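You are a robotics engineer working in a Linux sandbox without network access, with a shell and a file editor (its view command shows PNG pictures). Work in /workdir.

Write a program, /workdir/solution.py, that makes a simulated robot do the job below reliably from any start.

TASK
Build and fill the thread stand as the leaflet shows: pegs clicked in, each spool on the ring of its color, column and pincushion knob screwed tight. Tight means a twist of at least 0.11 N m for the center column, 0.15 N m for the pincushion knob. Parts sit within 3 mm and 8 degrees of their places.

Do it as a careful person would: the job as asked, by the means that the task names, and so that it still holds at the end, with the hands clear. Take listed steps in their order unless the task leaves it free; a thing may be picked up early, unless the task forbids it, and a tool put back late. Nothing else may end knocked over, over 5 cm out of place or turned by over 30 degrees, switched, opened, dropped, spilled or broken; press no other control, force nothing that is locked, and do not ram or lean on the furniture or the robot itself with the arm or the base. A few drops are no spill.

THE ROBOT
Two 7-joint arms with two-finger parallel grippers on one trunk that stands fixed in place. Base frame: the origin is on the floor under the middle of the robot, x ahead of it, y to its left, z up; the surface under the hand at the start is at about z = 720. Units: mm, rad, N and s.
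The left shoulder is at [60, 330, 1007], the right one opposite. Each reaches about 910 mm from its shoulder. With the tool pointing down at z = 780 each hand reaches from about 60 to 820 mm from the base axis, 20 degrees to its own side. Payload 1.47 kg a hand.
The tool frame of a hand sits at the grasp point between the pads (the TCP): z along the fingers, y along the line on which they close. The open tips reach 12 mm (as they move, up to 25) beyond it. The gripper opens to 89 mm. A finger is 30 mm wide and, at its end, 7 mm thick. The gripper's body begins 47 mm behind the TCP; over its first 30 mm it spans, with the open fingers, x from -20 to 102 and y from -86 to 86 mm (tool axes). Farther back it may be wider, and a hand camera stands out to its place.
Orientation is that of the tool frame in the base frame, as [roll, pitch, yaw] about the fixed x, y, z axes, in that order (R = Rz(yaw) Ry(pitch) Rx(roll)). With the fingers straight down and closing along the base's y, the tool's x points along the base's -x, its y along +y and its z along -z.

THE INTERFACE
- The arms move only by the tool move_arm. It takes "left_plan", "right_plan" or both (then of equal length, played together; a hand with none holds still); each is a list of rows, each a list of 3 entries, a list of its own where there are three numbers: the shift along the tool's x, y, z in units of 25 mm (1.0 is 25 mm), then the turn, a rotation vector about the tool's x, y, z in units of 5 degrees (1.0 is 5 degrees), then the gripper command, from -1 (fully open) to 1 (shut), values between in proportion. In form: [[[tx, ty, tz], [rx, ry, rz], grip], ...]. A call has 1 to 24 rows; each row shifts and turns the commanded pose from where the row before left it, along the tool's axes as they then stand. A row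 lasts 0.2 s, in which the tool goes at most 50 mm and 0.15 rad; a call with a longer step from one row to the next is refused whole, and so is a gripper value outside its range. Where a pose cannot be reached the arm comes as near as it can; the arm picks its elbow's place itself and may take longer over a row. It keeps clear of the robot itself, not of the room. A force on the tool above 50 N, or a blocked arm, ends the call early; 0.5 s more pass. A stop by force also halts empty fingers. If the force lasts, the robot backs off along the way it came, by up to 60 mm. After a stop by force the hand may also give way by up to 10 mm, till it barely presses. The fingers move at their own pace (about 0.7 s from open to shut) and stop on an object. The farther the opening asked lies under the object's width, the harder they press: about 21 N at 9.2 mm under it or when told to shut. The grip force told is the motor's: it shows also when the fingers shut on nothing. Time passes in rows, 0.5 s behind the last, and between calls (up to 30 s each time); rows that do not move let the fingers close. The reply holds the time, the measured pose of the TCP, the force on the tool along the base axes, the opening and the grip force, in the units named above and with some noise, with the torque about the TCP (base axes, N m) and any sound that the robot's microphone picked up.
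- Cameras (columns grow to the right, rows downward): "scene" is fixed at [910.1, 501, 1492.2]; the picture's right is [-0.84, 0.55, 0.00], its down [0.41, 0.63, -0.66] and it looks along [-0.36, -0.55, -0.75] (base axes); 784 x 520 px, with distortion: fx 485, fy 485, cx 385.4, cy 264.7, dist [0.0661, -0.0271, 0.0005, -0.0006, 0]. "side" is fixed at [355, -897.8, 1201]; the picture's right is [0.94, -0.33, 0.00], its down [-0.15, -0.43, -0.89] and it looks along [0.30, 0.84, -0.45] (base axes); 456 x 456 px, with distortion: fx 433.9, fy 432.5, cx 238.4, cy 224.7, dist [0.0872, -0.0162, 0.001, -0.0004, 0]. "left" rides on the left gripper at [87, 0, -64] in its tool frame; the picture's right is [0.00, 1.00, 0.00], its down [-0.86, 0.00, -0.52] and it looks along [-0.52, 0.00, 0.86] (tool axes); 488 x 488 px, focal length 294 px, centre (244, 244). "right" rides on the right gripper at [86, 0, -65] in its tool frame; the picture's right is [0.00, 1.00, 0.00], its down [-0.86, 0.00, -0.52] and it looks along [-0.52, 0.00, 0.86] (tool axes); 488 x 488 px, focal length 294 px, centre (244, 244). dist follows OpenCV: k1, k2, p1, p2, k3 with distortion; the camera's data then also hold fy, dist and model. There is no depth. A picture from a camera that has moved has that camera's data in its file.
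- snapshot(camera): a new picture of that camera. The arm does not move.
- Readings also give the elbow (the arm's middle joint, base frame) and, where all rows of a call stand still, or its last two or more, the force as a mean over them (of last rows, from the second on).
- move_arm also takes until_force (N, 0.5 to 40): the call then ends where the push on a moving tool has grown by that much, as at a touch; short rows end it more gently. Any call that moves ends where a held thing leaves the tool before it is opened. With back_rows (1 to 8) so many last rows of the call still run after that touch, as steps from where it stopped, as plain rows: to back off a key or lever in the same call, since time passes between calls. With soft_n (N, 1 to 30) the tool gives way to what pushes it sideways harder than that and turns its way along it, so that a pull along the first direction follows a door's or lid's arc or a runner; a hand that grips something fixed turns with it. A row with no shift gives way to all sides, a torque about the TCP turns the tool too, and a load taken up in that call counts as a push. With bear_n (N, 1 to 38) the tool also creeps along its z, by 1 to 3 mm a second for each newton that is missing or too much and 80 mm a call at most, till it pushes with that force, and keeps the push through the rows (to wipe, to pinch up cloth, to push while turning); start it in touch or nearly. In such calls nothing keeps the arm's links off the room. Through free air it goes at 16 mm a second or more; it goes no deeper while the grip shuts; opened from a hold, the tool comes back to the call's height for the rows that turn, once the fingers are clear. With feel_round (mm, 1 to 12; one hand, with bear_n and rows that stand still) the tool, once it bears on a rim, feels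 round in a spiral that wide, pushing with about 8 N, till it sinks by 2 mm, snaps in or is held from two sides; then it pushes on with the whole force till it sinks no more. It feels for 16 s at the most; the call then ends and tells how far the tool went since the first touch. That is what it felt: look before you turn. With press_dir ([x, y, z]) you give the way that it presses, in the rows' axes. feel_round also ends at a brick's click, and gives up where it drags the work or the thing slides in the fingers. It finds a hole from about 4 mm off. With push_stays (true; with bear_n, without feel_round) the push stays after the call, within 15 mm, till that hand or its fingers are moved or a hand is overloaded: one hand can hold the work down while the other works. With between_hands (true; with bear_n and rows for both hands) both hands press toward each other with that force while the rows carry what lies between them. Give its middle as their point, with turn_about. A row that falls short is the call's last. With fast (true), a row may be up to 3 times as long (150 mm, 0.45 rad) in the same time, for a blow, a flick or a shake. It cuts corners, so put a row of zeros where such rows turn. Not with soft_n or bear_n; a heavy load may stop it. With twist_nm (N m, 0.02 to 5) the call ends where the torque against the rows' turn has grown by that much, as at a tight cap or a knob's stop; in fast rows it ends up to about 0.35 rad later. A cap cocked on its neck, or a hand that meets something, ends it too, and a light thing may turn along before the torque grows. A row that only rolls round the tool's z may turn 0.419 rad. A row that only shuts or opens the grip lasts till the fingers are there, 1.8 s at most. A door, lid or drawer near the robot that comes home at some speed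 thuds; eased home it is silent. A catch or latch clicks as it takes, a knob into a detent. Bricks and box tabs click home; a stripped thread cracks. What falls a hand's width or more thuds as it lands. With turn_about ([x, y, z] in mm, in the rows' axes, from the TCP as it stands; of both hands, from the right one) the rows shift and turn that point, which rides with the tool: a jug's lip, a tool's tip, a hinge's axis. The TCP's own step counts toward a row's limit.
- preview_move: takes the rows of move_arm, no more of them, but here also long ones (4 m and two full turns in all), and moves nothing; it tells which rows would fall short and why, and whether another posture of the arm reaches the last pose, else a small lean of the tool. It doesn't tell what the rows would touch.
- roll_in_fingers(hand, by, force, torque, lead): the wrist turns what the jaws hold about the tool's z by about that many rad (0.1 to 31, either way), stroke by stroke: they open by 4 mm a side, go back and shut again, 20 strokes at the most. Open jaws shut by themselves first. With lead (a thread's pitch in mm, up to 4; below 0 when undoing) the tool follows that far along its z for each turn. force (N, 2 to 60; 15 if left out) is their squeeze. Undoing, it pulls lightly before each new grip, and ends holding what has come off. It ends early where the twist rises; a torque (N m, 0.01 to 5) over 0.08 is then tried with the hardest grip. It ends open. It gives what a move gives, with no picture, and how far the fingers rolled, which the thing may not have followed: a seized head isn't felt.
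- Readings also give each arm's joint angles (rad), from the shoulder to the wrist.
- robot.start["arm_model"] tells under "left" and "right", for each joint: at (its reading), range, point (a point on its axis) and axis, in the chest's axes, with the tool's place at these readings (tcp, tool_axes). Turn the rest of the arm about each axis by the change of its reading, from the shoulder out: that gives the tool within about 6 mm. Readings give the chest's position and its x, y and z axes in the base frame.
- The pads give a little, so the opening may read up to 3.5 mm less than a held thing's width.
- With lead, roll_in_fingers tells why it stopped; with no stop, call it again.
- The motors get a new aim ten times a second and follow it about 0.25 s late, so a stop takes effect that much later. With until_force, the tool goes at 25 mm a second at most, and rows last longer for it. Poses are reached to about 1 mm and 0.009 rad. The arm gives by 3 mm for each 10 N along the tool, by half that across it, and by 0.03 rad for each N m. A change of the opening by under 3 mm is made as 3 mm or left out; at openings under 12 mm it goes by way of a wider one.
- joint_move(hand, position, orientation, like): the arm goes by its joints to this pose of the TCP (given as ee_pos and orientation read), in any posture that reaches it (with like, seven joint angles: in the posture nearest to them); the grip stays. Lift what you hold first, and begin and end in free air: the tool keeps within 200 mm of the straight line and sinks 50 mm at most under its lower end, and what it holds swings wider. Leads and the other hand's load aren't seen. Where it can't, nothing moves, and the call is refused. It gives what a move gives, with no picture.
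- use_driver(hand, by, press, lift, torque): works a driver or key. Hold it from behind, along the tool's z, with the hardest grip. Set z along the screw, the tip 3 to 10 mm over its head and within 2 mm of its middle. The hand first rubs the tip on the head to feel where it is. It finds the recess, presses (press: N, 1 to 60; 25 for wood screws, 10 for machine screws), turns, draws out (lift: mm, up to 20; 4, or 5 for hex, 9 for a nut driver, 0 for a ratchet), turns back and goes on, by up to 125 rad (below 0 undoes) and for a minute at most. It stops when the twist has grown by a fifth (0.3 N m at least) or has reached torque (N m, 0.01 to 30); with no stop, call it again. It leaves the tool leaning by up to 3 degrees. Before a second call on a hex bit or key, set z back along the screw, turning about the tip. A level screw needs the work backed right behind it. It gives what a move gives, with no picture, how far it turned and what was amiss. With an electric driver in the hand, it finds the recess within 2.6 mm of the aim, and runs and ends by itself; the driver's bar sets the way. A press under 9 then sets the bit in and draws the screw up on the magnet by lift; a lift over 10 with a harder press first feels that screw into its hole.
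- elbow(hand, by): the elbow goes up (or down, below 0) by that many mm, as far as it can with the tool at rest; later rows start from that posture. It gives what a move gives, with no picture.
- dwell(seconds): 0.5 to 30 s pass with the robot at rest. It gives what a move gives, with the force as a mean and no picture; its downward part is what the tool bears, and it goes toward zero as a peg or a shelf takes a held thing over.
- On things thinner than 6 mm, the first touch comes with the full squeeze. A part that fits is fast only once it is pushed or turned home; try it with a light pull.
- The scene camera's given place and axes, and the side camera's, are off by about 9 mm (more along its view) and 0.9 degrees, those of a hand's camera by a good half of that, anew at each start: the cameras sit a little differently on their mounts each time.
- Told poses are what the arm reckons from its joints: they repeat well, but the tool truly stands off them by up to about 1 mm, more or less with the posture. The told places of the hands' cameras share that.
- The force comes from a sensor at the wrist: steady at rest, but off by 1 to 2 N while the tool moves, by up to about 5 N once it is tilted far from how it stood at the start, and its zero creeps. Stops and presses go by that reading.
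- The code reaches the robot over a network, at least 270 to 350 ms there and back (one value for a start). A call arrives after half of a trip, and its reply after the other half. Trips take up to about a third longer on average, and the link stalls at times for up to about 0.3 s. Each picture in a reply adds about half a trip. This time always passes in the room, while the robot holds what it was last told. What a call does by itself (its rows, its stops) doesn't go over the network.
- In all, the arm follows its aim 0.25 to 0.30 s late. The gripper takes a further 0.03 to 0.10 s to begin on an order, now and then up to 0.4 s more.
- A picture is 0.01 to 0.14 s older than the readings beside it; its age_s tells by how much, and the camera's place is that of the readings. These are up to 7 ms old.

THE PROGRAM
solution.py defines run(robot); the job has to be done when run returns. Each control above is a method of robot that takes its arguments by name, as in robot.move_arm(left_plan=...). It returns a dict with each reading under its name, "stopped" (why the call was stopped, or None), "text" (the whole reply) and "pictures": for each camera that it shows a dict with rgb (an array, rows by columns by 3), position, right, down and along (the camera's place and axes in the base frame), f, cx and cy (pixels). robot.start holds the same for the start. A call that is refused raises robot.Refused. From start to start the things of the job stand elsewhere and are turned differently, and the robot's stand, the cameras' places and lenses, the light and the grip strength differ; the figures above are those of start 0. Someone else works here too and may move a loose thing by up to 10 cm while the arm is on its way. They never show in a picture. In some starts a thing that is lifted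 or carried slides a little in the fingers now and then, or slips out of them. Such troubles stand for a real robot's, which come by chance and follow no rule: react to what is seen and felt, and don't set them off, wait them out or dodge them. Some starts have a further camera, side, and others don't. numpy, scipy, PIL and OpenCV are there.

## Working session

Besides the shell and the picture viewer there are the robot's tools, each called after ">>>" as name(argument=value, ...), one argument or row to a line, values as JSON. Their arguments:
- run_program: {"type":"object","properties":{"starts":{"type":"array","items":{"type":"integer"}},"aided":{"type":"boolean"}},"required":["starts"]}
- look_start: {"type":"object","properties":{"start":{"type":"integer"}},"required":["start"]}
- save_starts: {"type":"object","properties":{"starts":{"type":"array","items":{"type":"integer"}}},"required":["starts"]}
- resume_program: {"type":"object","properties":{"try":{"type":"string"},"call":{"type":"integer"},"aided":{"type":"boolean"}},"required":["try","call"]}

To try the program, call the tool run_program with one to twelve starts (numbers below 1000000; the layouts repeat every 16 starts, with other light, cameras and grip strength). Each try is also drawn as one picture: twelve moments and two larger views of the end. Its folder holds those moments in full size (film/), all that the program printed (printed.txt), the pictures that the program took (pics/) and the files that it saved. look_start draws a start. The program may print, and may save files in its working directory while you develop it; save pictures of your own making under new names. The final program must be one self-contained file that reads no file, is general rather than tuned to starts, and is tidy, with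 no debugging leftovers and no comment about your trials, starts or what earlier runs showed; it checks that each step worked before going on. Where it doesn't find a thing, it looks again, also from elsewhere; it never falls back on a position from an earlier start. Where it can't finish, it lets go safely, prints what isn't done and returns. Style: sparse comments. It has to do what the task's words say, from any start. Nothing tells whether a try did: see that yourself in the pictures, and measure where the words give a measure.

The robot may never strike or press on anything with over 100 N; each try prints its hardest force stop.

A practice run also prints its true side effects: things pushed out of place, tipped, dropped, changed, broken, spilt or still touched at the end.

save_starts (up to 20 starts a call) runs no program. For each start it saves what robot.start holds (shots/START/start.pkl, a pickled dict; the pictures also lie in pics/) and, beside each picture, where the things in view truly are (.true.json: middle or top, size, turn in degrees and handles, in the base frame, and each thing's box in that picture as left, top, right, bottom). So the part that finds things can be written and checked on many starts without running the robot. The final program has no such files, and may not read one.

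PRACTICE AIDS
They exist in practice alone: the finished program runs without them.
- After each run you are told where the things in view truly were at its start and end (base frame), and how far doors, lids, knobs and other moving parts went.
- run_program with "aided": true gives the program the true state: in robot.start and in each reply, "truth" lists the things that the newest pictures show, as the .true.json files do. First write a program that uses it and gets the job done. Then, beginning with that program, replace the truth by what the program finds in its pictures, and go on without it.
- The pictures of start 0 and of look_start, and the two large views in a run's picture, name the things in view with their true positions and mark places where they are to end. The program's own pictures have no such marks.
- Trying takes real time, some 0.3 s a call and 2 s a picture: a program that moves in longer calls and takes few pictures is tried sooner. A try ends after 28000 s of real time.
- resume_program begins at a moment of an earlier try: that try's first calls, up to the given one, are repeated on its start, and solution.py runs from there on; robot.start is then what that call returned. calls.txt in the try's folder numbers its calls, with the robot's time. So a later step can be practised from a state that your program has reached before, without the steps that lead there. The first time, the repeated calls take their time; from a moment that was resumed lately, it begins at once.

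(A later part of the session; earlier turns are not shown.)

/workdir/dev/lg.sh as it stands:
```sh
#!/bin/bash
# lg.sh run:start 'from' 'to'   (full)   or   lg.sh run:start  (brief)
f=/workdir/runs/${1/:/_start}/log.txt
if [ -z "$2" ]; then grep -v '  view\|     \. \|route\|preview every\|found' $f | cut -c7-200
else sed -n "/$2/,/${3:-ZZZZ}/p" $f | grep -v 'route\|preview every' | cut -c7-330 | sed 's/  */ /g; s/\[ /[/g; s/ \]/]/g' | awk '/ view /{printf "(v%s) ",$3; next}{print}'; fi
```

>>> run_program(
  starts=[32,34],
)

```text
start 32: the program ran to its end; ended at 409 s after 214 calls; force stops 0; side effects: none; picture: runs/011_start32/film.png
truly, at the start (base frame, mm): red wooden spool middle [594.0, -271.0, 748.0], turned 13.0 degrees; orange wooden spool middle [651.0, 77.0, 748.0], turned -70.0 degrees; yellow wooden spool middle [598.0, 304.0, 748.0], turned -108.0 degrees; green wooden spool middle [490.0, -120.0, 748.0], turned 53.0 degrees; blue wooden spool middle [595.0, -395.0, 748.0], turned -180.0 degrees; purple wooden spool middle [460.0, 82.0, 745.0], turned 138.0 degrees; bobbin tier middle [790.0, 191.0, 736.0], turned 11.0 degrees; wound bobbin middle [524.0, 244.0, 732.0], turned 175.0 degrees; wound bobbin middle [581.0, 205.0, 732.0], turned -89.0 degrees; wound bobbin middle [594.0, -488.0, 732.0], turned 107.0 degrees; wound bobbin middle [638.0, -447.0, 732.0], turned 51.0 degrees; center column middle [767.0, -146.0, 737.0], turned -130.0 degrees; spool peg middle [550.0, 35.0, 759.0], turned 180.0 degrees; spool peg middle [550.0, -265.0, 759.0], turned 180.0 degrees; spool peg middle [550.0, 85.0, 759.0], turned 180.0 degrees; spool peg middle [550.0, -315.0, 759.0], turned 180.0 degrees
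truly, at the end (base frame, mm): red wooden spool middle [594.0, -271.0, 748.0], turned 13.0 degrees; orange wooden spool middle [651.0, 77.0, 748.0], turned -70.0 degrees; yellow wooden spool middle [698.0, -84.0, 764.0], turned -48.0 degrees; green wooden spool middle [490.0, -120.0, 748.0], turned 53.0 degrees; blue wooden spool middle [595.0, -395.0, 748.0], turned -180.0 degrees; purple wooden spool middle [460.0, 82.0, 745.0], turned 139.0 degrees; bobbin tier middle [790.0, 191.0, 736.0], turned 11.0 degrees; wound bobbin middle [524.0, 244.0, 732.0], turned 175.0 degrees; wound bobbin middle [581.0, 205.0, 732.0], turned -89.0 degrees; wound bobbin middle [594.0, -488.0, 732.0], turned 107.0 degrees; wound bobbin middle [638.0, -447.0, 732.0], turned 51.0 degrees; center column middle [645.0, -115.0, 789.0], turned -53.0 degrees; spool peg middle [698.0, -84.0, 763.0], turned 146.0 degrees; spool peg middle [550.0, -265.0, 759.0], turned 180.0 degrees; spool peg middle [550.0, 85.0, 759.0], turned 180.0 degrees; spool peg middle [550.0, -315.0, 759.0], turned 180.0 degrees
bobbin tier: the tier lay otherwise than it had seemed
Stopped: there is no way to take the tier.

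    raise Trouble(f"there is no way to take the {parts[0].name}")
<run_path>.Trouble: there is no way to take the tier

Not done: peg at orange, peg at red, peg at purple, peg at blue, peg at green, orange spool, red spool, purple spool, blue spool, green spool, bobbin tier, bobbin 1, bobbin 2, bobbin 3, bobbin 4, pincushion knob

start 34: the program ran to its end; ended at 826 s after 452 calls; force stops 0; side effects: none; picture: runs/011_start34/film.png
truly, at the start (base frame, mm): red wooden spool middle [512.0, -357.0, 748.0], turned 62.0 degrees; orange wooden spool middle [592.0, -213.0, 748.0], turned -27.0 degrees; yellow wooden spool middle [600.0, 321.0, 748.0], turned -102.0 degrees; green wooden spool middle [568.0, -391.0, 748.0], turned -77.0 degrees; blue wooden spool middle [607.0, -334.0, 748.0], turned -155.0 degrees; purple wooden spool middle [440.0, -65.0, 735.0], turned -82.0 degrees; bobbin tier middle [734.0, 87.0, 737.0], turned -174.0 degrees; wound bobbin middle [490.0, 246.0, 732.0], turned -161.0 degrees; wound bobbin middle [539.0, 223.0, 732.0], turned -91.0 degrees; wound bobbin middle [681.0, -391.0, 732.0], turned 61.0 degrees; wound bobbin middle [653.0, -441.0, 732.0], turned 158.0 degrees; center column middle [750.0, -470.0, 738.0], turned -23.0 degrees; spool peg middle [550.0, 85.0, 759.0], turned 180.0 degrees; spool peg middle [550.0, -215.0, 759.0], turned 180.0 degrees; spool peg middle [550.0, 135.0, 759.0], turned 180.0 degrees; spool peg middle [550.0, -265.0, 759.0], turned 180.0 degrees
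truly, at the end (base frame, mm): red wooden spool middle [512.0, -358.0, 748.0], turned 62.0 degrees; orange wooden spool middle [592.0, -214.0, 748.0], turned -27.0 degrees; yellow wooden spool middle [664.0, -66.0, 764.0], turned -66.0 degrees; green wooden spool middle [568.0, -392.0, 748.0], turned -76.0 degrees; blue wooden spool middle [607.0, -335.0, 748.0], turned -155.0 degrees; purple wooden spool middle [440.0, -65.0, 735.0], turned -82.0 degrees; bobbin tier middle [604.0, -77.0, 820.0], turned 166.0 degrees; wound bobbin middle [490.0, 245.0, 732.0], turned -160.0 degrees; wound bobbin middle [633.0, -59.0, 821.0], turned -10.0 degrees; wound bobbin middle [681.0, -392.0, 732.0], turned 61.0 degrees; wound bobbin middle [653.0, -442.0, 732.0], turned 159.0 degrees; center column middle [604.0, -78.0, 789.0], turned -123.0 degrees; spool peg middle [665.0, -67.0, 763.0], turned 66.0 degrees; spool peg middle [550.0, -216.0, 759.0], turned -180.0 degrees; spool peg middle [550.0, 134.0, 759.0], turned -180.0 degrees; spool peg middle [550.0, -266.0, 759.0], turned -180.0 degrees
peg at yellow: injected drop
bobbin 1: injected drop
pincushion knob: the pincushion knob has come off
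pincushion knob: the knob wasn't where it had been seen
Stopped: no knob is to be found.
 1780, in candidates
    raise Trouble(f"no {loose[0].name} is to be found")
<run_path>.Trouble: no knob is to be found

Not done: peg at orange, peg at red, peg at purple, peg at blue, peg at green, orange spool, red spool, purple spool, blue spool, green spool, bobbin 2, bobbin 3, bobbin 4, pincushion knob
```

```bash
cd /workdir; dev/lg.sh 011:32 | cut -c1-175; dev/lg.sh 011:34 | cut -c1-175
```

```text
   30] misfits [0.15 0.2  0.13 0.16 0.16 0.14 0.15]
   40] felt 725.17 [ 645.98 -114.55  726.02] [ 6.0484 -2.4621  2.21   -0.0049  0.0062 -0.004 ]
   40] misfits [0.15 0.2  0.17 0.18 0.17 0.15 0.17]
   43] mount [ 6.213  -3.0245  2.9302 -0.0056  0.0059 -0.0043] [ 646.16 -114.5   725.17] 0.5238305253976692 [0. 0. 0.] [ 0.83  0.24 -0.54]
   71] misfits [0.43 0.14 0.1  0.16 0.09 0.11 0.09]
   82] felt 726.12 [ 645.92 -115.58  726.57] [ 1.2913 -0.9423 -4.4388  0.0003  0.0002 -0.0052]
   82] misfits [0.45 0.15 0.1  0.17 0.1  0.11 0.09]
   83] mount [ 1.2028 -1.217  -4.0923  0.0001  0.0004 -0.0052] [ 646.01 -115.62  726.12] 0.523753985265172 [ 0.15  1.12 -0.95] [ 0.31  0.38 -0.74]
   87] ===== center column
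   87] plan column right  pitch 62 w 24 depth 3.0 open 38 [ 760.  -132.8  756.8   -0.9   -0.4   -0.2] [ 703.4 -294.5  787.6   -1.7    1.1   -0.1]
  122] measure column [ 768.2 -145.8  735.4] moved [ 0.3 -0.6 -1.2] tilt 88.2 0.69 0.69
  126] measure column [ 767.8 -145.4  736.3] moved [-0.5  0.3  1. ] tilt 88.0 0.72 0.73
  131] gripped 23.6 [ 0.1 -0.  23.1]
  138] in hand [ 0.1 -0.7 -0.1] [-0.001  0.01  -0.001] [0.53] slid [-0.2 -0.9  0.1] [-0.    0.01 -0.  ] 0.54
  142] set down [-0.3 -0.5  0.5]
  144] plan column right final pitch 0 w 24 depth 12.0 open 38 [ 705.7 -275.5  790.5   -1.9    0.    -0. ] [ 646.2 -114.5  806.5   -1.6    0.    -0. ]
  148] measure column [ 705.9 -275.9  772.1] moved [ 0.2 -0.4 -0.1] tilt 0.1 0.41 0.41
  150] measure column [ 705.9 -275.9  772.1] moved [-0. -0.  0.] tilt 0.2 0.46 0.43
  157] gripped 23.2 [ 0.1 -0.1 13.8]
  160] carrier base [ 646.1 -114.6  725.2] 30.0 0.72
  160] in hand [-0.4 -0.2  0.2] [ 0.003 -0.     0.   ] [0.5] slid [-0.7 -0.3  0.5] [ 0. -0.  0.] 0.5
  163] carrier base [ 646.  -114.5  725.2] 30.1 0.76
  167] probe [-0.1 -0.3] -8.1 0.0
  167] at [-0.1 -0.3  3.9] 0.0
  184] peek
  184] carrier base [ 647.4 -115.   725.2] 30.4 0.73
  203] peek
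  203] carrier base [ 647.  -114.1  725.2] 30.0 0.72
  223] peek
  223] carrier base [ 647.5 -113.4  725.2] 29.8 0.67
  243] peek
  243] carrier base [ 646.1 -114.7  725.2] 30.3 0.73
  264] peek
  264] carrier base [ 647.9 -113.6  725.2] 30.3 0.68
  280] peek
  280] carrier base [ 645.9 -114.2  725.2] 30.8 0.72
  288] twist 0.2 5.1
  293] carrier base [ 646.2 -114.2  725.2] 30.5 0.74
  293] placed center column [ 0.1 -0.4 -0.7] -0.0 0.64
  293] ===== peg at yellow
  293] plan peg right final pitch 0 w 7 depth 9.0 open 21 [550.9  35.7 795.3  -1.4  -0.    0. ] [699.6 -82.7 799.3  -2.1   0.   -0. ]
  298] measure peg [550.9  35.5 758.2] moved [ 0.1 -0.1  0. ] tilt 0.2 0.8 0.79
  300] measure peg [551.   35.6 758. ] moved [ 0.1  0.1 -0.2] tilt 0.2 0.8 0.54
  305] gripped 6.8 [-0.2 -0.  16.4]
  307] FAULT slide 5
  310] carrier base [ 646.2 -114.3  725.2] 30.5 0.69
  313] carrier base [ 646.3 -114.3  725.2] 30.5 0.67
  319] probe [-0.2  0.1] 0.2 4.5
  324] probe [1.  0.3] 3.9 4.9
  331] probe [0.5 1.1] -3.3 3.8
  332] at [ 0.6  1.2 13.5] 0.0
  338] pushed [-0.4 -0.4  9.1] 10.3 0
  353] pressed -0.8 1
  355] ===== peg at orange
  355] ===== peg at red
  355] ===== peg at purple
  355] ===== peg at blue
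  355] ===== peg at green
  355] ===== yellow spool
  366] plan yellow spool left final pitch 15 w 30 depth 12.0 open 44 [597.3 307.8 769.8   2.1  -0.2  -0.1] [696.3 -82.8 785.8   3.2   0.   -0.3]
  368] measure yellow spool [599.2 305.1 747. ] moved [ 0.2  0.1 -0.2] tilt 0.0 0.79 0.79
  370] measure yellow spool [599.1 305.  746.8] moved [-0.1 -0.1 -0.2] tilt 0.1 0.85 0.82
  377] gripped 30.0 [-0.1 -0.4 13.1]
  382] carrier base [ 646.3 -114.2  725.2] 30.5 0.71
  382] in hand [-0.2 -0.1  0. ] [ 0.003 -0.     0.001] [0.7] slid [-1.9 -0.   0.6] [ 0.02 -0.    0.01] 0.7
  385] carrier base [ 646.3 -114.1  725.2] 30.5 0.57
  393] probe [-0.8 -0.2] -54.3 0.7
  393] at [-0.8 -0.2 -0.3] 0.7
  396] carrier base [ 646.4 -114.   725.2] 30.4 0.71
  396] placed yellow spool [-0.7  0.  -0.9] 0.0 0.57
  396] ===== orange spool
  396] ===== red spool
  396] ===== purple spool
  396] ===== blue spool
  396] ===== green spool
  396] ===== bobbin tier
  396] plan tier left final pitch 15 w 23.8 depth 3.4 open 37.8 [794.4 192.2 759.1   3.3   0.   -0.2] [ 647.5 -114.   842.1    3.1    0.    -0.3]
  400] measure tier [791.3 191.7 734.7] moved [ 0.2 -0.1 -0.6] tilt 5.8 0.77 0.77
  402] measure tier [791.3 191.7 734.6] moved [ 0.  0. -0.] tilt 5.9 0.8 0.8
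  402] SETBACK the tier lay otherwise than it had seemed
  402] Traceback (most recent call last):
 "solution.py", line 1814, in run
ilder.fill(seat)
~~~~~~~~~~^^^^^^
 "solution.py", line 1786, in fill
rt, final = self.choose(self.candidates(seat), self.seat_pose(seat), seat.depth)
            ~~~~~~~~~~~^^^^^^^^^^^^^^^^^^^^^^^^^^^^^^^^^^^^^^^^^^^^^^^^^^^^^^^^^
 "solution.py", line 1417, in choose
ise Trouble(f"there is no way to take the {parts[0].name}")
ath>.Trouble: there is no way to take the tier

   29] misfits [0.23 0.29 0.26 0.27 0.25 0.22 0.18]
   39] felt 725.6 [646.15 -64.61 725.37] [ 1.698  -1.1598 -3.9896 -0.0018  0.      0.0048]
   39] misfits [0.23 0.29 0.26 0.24 0.25 0.19 0.21]
   41] mount [ 1.6558 -1.0034 -4.1912 -0.0016  0.0001  0.0048] [646.1  -64.63 725.6 ] 0.5232182733214362 [0. 0. 0.] [ 0.91  0.3  -0.21]
   69] misfits [0.38 0.4  0.28 0.31 0.26 0.26 0.3 ]
   79] felt 725.95 [645.43 -65.57 725.94] [-0.2609  1.6782  0.8449  0.0029  0.0012  0.0059]
   79] misfits [0.38 0.41 0.29 0.31 0.25 0.26 0.3 ]
   81] mount [-0.2574  1.6799  0.8301  0.0029  0.0012  0.0059] [645.43 -65.57 725.95] 0.523925694265098 [ 0.68  0.95 -0.36] [ 1.    0.32 -0.21]
   85] ===== center column
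   85] plan column right  pitch 90 w 24 depth 10.5 open 38 [ 755.8 -471.5  752.7   -3.5    0.     0. ] [ 509.5 -142.4  752.7   -2.6   -0.     0. ]
  118] measure column [ 750.5 -471.5  738. ] moved [-0.6 -2.  -0. ] tilt 90.8 0.69 0.69
  121] measure column [ 750.4 -471.6  738.1] moved [-0.  -0.   0.2] tilt 90.8 0.71 0.68
  126] gripped 23.7 [ 0.2  0.2 14.3]
  131] in hand [0.1 0.5 0.2] [-0.    -0.011 -0.   ] [0.56] slid [-0.8  0.6  0.6] [-0.   -0.01  0.01] 0.6
  135] set down [-0.1 -0.6 -0.2]
  137] plan column right  pitch 78 w 24 depth 7.5 open 38 [ 512.6 -141.2  755.2   -2.6   -0.1    0.2] [ 493.8 -158.3  781.3   -2.3    1.    -0.9]
  141] measure column [ 504.3 -145.2  737.8] moved [-0.6  0.4 -0.2] tilt 90.8 0.57 0.57
  143] measure column [ 504.3 -145.3  737.5] moved [-0.  -0.1 -0.3] tilt 90.7 0.68 0.72
  149] gripped 23.7 [-0.2  0.3 18. ]
  154] in hand [ 0.1 -0.1  0.6] [-0.002  0.003 -0.009] [0.48] slid [ 0.5 -0.   0.7] [-0.    0.   -0.02] 0.52
  158] set down [0.1 1.2 0.1]
  160] plan column right final pitch 0 w 24 depth 12.0 open 38 [ 505.1 -143.8  790.9   -1.2    0.    -0. ] [646.1 -64.6 806.9  -1.2   0.   -0. ]
  167] measure column [ 504.9 -144.5  772.7] moved [-0.2 -0.6  0.1] tilt 0.1 0.48 0.48
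  169] measure column [ 504.9 -144.5  772.8] moved [-0.  -0.   0.2] tilt 0.1 0.55 0.55
  175] gripped 23.1 [ 0.2 -0.1 13.5]
  178] carrier base [646.5 -64.6 725.6] 30.0 0.73
  178] in hand [-0.3  0.2  0.1] [0. 0. 0.] [0.47] slid [-0.7  0.2  0.9] [-0.01  0.    0.  ] 0.43
  180] carrier base [646.4 -64.6 725.6] 30.0 0.75
  184] probe [-0.3 -0.2] -7.9 1.1
  184] at [-0.3 -0.2  4.1] 1.1
  203] peek
  203] carrier base [648.  -64.5 725.7] 29.7 0.67
  224] peek
  224] carrier base [648.4 -63.1 725.7] 29.8 0.61
  243] peek
  243] carrier base [647.  -64.3 725.6] 29.6 0.67
  265] peek
  265] carrier base [647.2 -63.5 725.6] 29.5 0.64
  283] peek
  283] carrier base [648.  -64.3 725.7] 29.4 0.57
  298] peek
  298] carrier base [647.4 -64.7 725.7] 29.2 0.65
  309] twist 0.28 4.9
  313] carrier base [646.6 -65.4 725.6] 28.6 0.73
  313] placed center column [ 0.2 -0.4 -0.5] -0.0 0.55
  313] ===== peg at yellow
  313] plan peg right final pitch 0 w 7 depth 9.0 open 21 [550.8  85.7 795.8  -1.2   0.   -0. ] [701.  -35.7 799.7  -2.1   0.   -0. ]
  318] measure peg [551.3  85.6 758.7] moved [ 0.5 -0.1  0. ] tilt 0.1 0.79 0.8
  320] measure peg [551.2  85.5 758.5] moved [-0.1 -0.  -0.1] tilt 0.2 0.78 0.56
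  325] gripped 6.9 [ 0.1 -0.  16.2]
  328] FAULT drop at [567.  60. 947.]
  331] SETBACK injected drop
  339] plan peg right final pitch 0 w 7 depth 9.0 open 21 [566.8  61.2 795.9  -1.4   0.    0. ] [701.  -35.7 799.7  -2.1   0.   -0. ]
  348] measure peg [567.   61.1 758.7] moved [ 0.2 -0.1 -0.1] tilt 0.0 0.81 0.81
  350] measure peg [566.9  61.  758.7] moved [-0.1 -0.1 -0. ] tilt 0.0 0.87 0.82
  355] gripped 6.9 [ 0.2  0.4 15.9]
  360] carrier base [646.8 -65.6 725.6] 28.6 0.7
  363] carrier base [646.8 -65.7 725.7] 28.6 0.67
  367] probe [0.2 0.7] -4.1 0.1
  367] at [0.2 0.7 7.9] 0.1
  372] pushed [-0.5  0.2  4.3] 10.7 0
  387] pressed -1.0 1
  389] ===== peg at orange
  389] ===== peg at red
  389] ===== peg at purple
  389] ===== peg at blue
  389] ===== peg at green
  389] ===== yellow spool
  397] plan yellow spool left final pitch 10 w 30 depth 12.0 open 44 [600.2 323.8 770.3   2.1  -0.1  -0.1] [699.  -35.9 786.5   3.1  -0.   -0.2]
  400] measure yellow spool [600.9 321.6 747.6] moved [-0.5 -0.3  0.1] tilt 0.0 0.87 0.87
  402] measure yellow spool [600.9 321.5 747.3] moved [ 0.  -0.1 -0.3] tilt 0.0 0.91 0.89
  408] gripped 30.0 [ 0.3  0.4 13.1]
  409] FAULT slide 5
  413] carrier base [646.8 -65.8 725.6] 28.7 0.7
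  413] in hand [0.3 0.1 0.3] [ 0.001 -0.001  0.   ] [0.46] slid [-1.7  0.3  5.6] [ 0.01 -0.    0.  ] 0.76
  417] wider 6 0.54 0.54
  417] carrier base [646.9 -65.8 725.6] 28.7 0.54
  424] probe [-0.1  0.2] -1.9 4.4
  429] probe [ 1.1 -0.2] -1.2 4.3
  436] probe [0.6 0.9] -0.9 4.0
  444] probe [-0.7  1.2] -53.7 -0.5
  444] at [-0.7  1.2 -0.9] -0.5
  447] carrier base [646.7 -65.8 725.6] 28.7 0.73
  447] placed yellow spool [-0.2  0.9 -1.5] -0.0 0.49
  447] ===== orange spool
  447] ===== red spool
  447] ===== purple spool
  447] ===== blue spool
  447] ===== green spool
  447] ===== bobbin tier
  447] plan tier left final pitch -5 w 23.8 depth 4.2 open 37.8 [736.3  87.5 759.2   0.1   0.   -0.1] [647.9 -65.9 840.9  -0.   -0.   -0.1]
  456] measure tier [735.1  87.4 737. ] moved [ 0.  -0.   0.1] tilt 0.1 0.82 0.82
  457] measure tier [735.1  87.3 737.1] moved [-0.1 -0.   0.1] tilt 0.1 0.82 0.79
  463] gripped 24.0 [ 3.6  0.1 21.3]
  468] carrier base [646.9 -65.3 725.6] 28.7 0.72
  468] in hand [-0.   0.2 -0.2] [ 0.003 -0.001 -0.   ] [0.72] slid [-0.1  0.2 -0.1] [ 0.01 -0.   -0.  ] 0.72
  472] carrier base [646.6 -65.4 725.6] 28.7 0.65
  477] probe [ 0.  -0.6] -27.3 0.6
  477] at [ 0.  -0.6  0.7] 0.6
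  480] carrier base [647.  -65.3 725.6] 28.8 0.67
  480] placed bobbin tier [-0.2 -0.5  0.7] 0.5 0.74
  480] ===== bobbin 1
  480] plan bobbin left final pitch 5 w 20.6 depth 3.4 open 34.6 [540.8 222.1 753.9   1.9  -0.1  -0. ] [672.7 -41.5 841.6   3.4   0.   -0.1]
  487] measure bobbin [540.  223.5 731.5] moved [-0.4  0.3 -0.1] tilt 0.0 0.82 0.82
  489] measure bobbin [539.9 223.5 731.8] moved [-0.1  0.   0.4] tilt 0.1 0.85 0.76
  494] gripped 19.2 [-3.  -0.2 22.1]
  497] FAULT drop at [543. 208. 884.]
  500] SETBACK injected drop
  509] plan bobbin left final pitch 5 w 20.6 depth 3.4 open 34.6 [543.1 205.8 754.    1.9  -0.1  -0. ] [672.7 -41.5 841.6   3.4   0.   -0.1]
  514] measure bobbin [542.3 206.9 731.5] moved [-0.4 -0.  -0. ] tilt 0.0 0.82 0.82
  516] measure bobbin [542.3 206.8 731.5] moved [-0. -0. -0.] tilt 0.0 0.85 0.75
  521] gripped 20.4 [-1.6  0.5 22.2]
  527] carrier tier [646.1 -66.9 807.6] 43.9 0.72
  527] in hand [-0.3  0.  -0.4] [0.001 0.    0.   ] [0.59] slid [-1.   0.2 -0.5] [0.07 0.   0.01] 0.67
  530] carrier tier [646.2 -67.  807.7] 43.8 0.72
  534] probe [1.  0.2] -16.2 0.6
  534] at [1.  0.2 0. ] 0.6
  537] carrier tier [646.2 -67.  807.6] 42.6 0.64
  537] placed bobbin 1 [ 0.3 -0.   1.8] -0.0 0.71
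  537] ===== bobbin 2
  537] ===== bobbin 3
  537] ===== bobbin 4
  537] ===== pincushion knob
  542] plan knob right final pitch 0 w 42.6 depth 10.0 open 56.6 [ 699.1 -243.6  761.4   -1.9   -0.    -0. ] [646.2 -67.  861.6  -2.2   0.   -0. ]
  545] measure knob [ 698.9 -244.6  745.7] moved [-0.2 -1.   0.3] tilt 0.0 0.84 0.84
  547] measure knob [ 698.9 -244.5  745.3] moved [-0.   0.1 -0.4] tilt 0.0 0.86 0.78
  554] gripped 41.7 [ 0.7 -0.2 13.6]
  555] FAULT slide 3
  557] carrier tier [645.9 -66.6 807.6] 42.8 0.73
  557] in hand [1.3 0.1 1.3] [ 0.002  0.    -0.   ] [0.72] slid [0.3 0.8 2.1] [ 0.02 -0.    0.  ] 0.73
  560] carrier tier [646.  -66.7 807.6] 42.8 0.67
  566] tip 1.3
  571] probe [-0.6  0.3] 0.2 5.2
  576] probe [0.7 0.3] -0.9 3.8
  583] probe [-0.1  1.1] -2.9 5.0
  585] at [0.3 1.1 8.3] 0.1
  599] peek
  599] carrier base [647.  -65.4 725.6] 31.5 0.59
  599] carrier tier [647.8 -65.8 807.6] 45.8 0.58
  620] peek
  620] carrier base [644.3 -66.7 725.6] 30.0 0.64
  620] carrier tier [644.8 -67.2 807.6] 44.4 0.57
  642] peek
  642] carrier base [645.3 -64.6 725.6] 28.4 0.59
  642] carrier tier [646.  -65.1 807.6] 42.7 0.59
  662] peek
  662] wider 6 0.42 0.59
  662] carrier base [647.7 -69.7 725.6] 23.7 0.59
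  662] carrier tier [648.3 -70.3 807.6] 38.1 0.59
  681] peek
  681] wider 6 0.23 0.61
  681] carrier base [643.  -65.3 725.6] 21.1 0.61
  681] wider 6 0.22 0.55
  681] carrier tier [643.6 -65.8 807.6] 35.1 0.55
  696] twist 0.05 5.9
  709] peek
  709] wider 6 0.02 0.02
  709] wider 6 0.02 0.02
  709] carrier base [642.5 -68.9 725.6] 31.9 0.02
  709] wider 6 0.06 0.08
  709] wider 6 0.08 0.08
  709] carrier tier [644.8 -60.9 807.6] 21.8 0.08
  714] SETBACK the pincushion knob has come off
  714] plan knob right final pitch 0 w 42.6 depth 10.0 open 56.6 [646.  -66.7 861.6  -2.    0.   -0. ] [646.  -66.7 861.6  -2.2   0.   -0. ]
  719] measure knob [641.1 -66.6 848.3] moved [-4.8  0.1  2.7] tilt 6.6 0.01 0.01
  724] SETBACK the knob wasn't where it had been seen
  818] Traceback (most recent call last):
 "solution.py", line 1814, in run
ilder.fill(seat)
~~~~~~~~~~^^^^^^
 "solution.py", line 1786, in fill
rt, final = self.choose(self.candidates(seat), self.seat_pose(seat), seat.depth)
                        ~~~~~~~~~~~~~~~^^^^^^
 "solution.py", line 1780, in candidates
```

View /workdir/runs/011_start34/film.png

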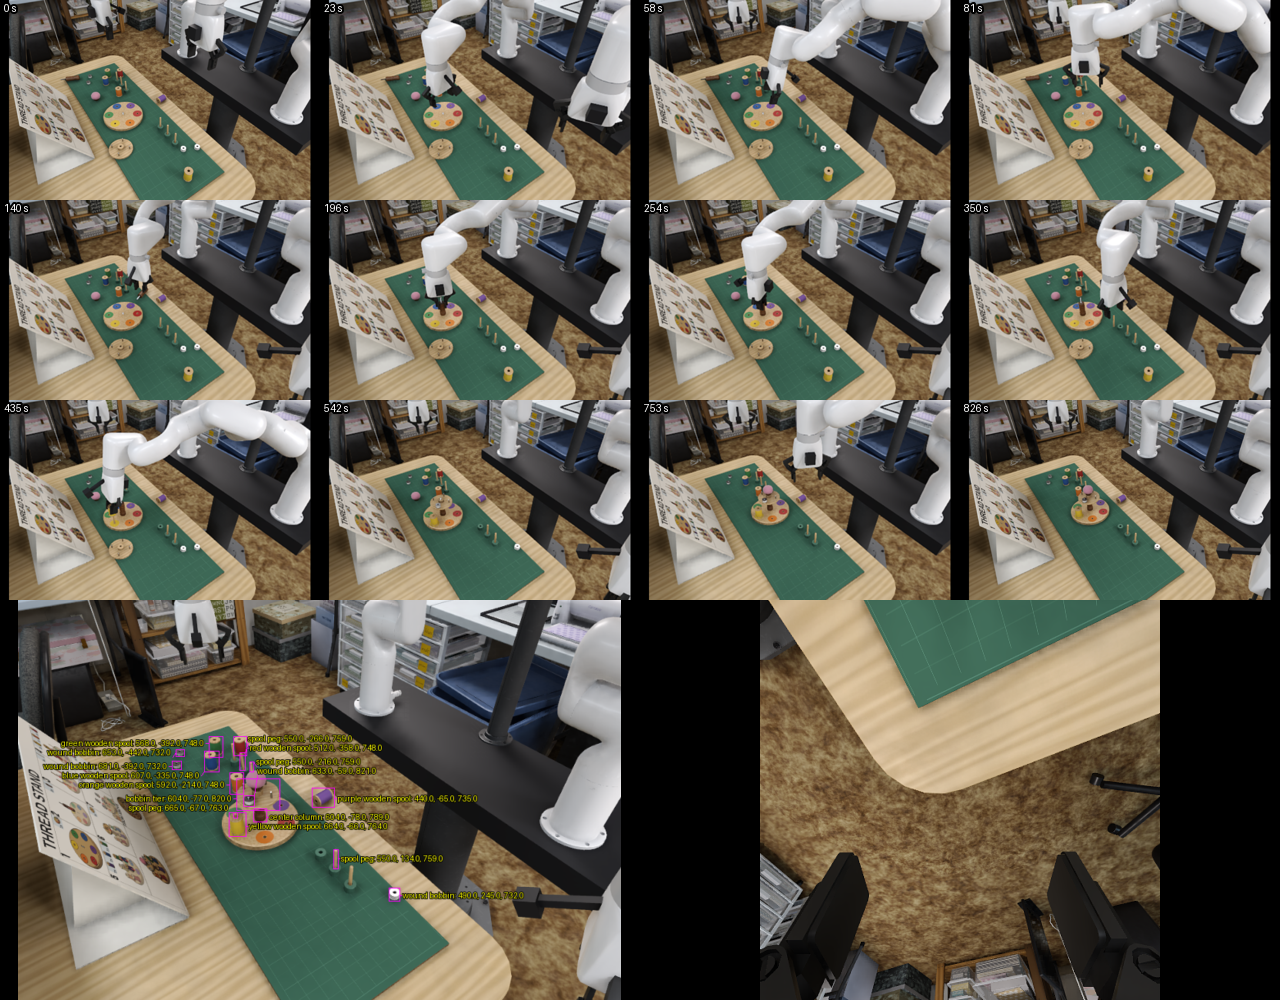

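```bash
cd /workdir; ls; wc -l src/*; ls runs 2>/dev/null | tail; cat dev/build.py; cat dev/lg.sh
```

```text
dev
pics
runs
shots
solution.py
src
start0
tmp
   85 src/a_head.py
  124 src/b_models.py
  228 src/c_view.py
  302 src/d_world.py
  225 src/e_arm.py
  223 src/f_plan.py
  628 src/g_job.py
   42 src/z_dbg.py
 1857 total
009_start26
009_start28
010_start17
010_start21
010_start22
010_start23
010_start26
010_start28
011_start32
011_start34
import sys, glob, re
final='final' in sys.argv
parts=[open(f).read() for f in sorted(glob.glob('/workdir/src/[a-y]_*.py'))]
s=''.join(p.rstrip('\n')+'\n\n\n' for p in parts).rstrip('\n')+'\n'
if final: s=''.join(l for l in s.splitlines(True) if not l.rstrip().endswith('# dbg'))
else:
    only=[a for a in sys.argv[1:] if not a.endswith('.py')]
    s+='\nONLY=%r\n'%(only or None)+open('/workdir/src/z_dbg.py').read()
    for a in sys.argv[1:]:
        if a.endswith('.py'): s+='\n'+open(a).read()
compile(s,'solution.py','exec'); open('/workdir/solution.py','w').write(s); print(len(s.splitlines()),'lines')
#!/bin/bash
# lg.sh run:start 'from' 'to'   (full)   or   lg.sh run:start  (brief)
f=/workdir/runs/${1/:/_start}/log.txt
if [ -z "$2" ]; then grep -v '  view\|     \. \|route\|preview every\|found' $f | cut -c7-200
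else sed -n "/$2/,/${3:-ZZZZ}/p" $f | grep -v 'route\|preview every' | cut -c7-330 | sed 's/  */ /g; s/\[ /[/g; s/ \]/]/g' | awk '/ view /{printf "(v%s) ",$3; next}{print}'; fi
```

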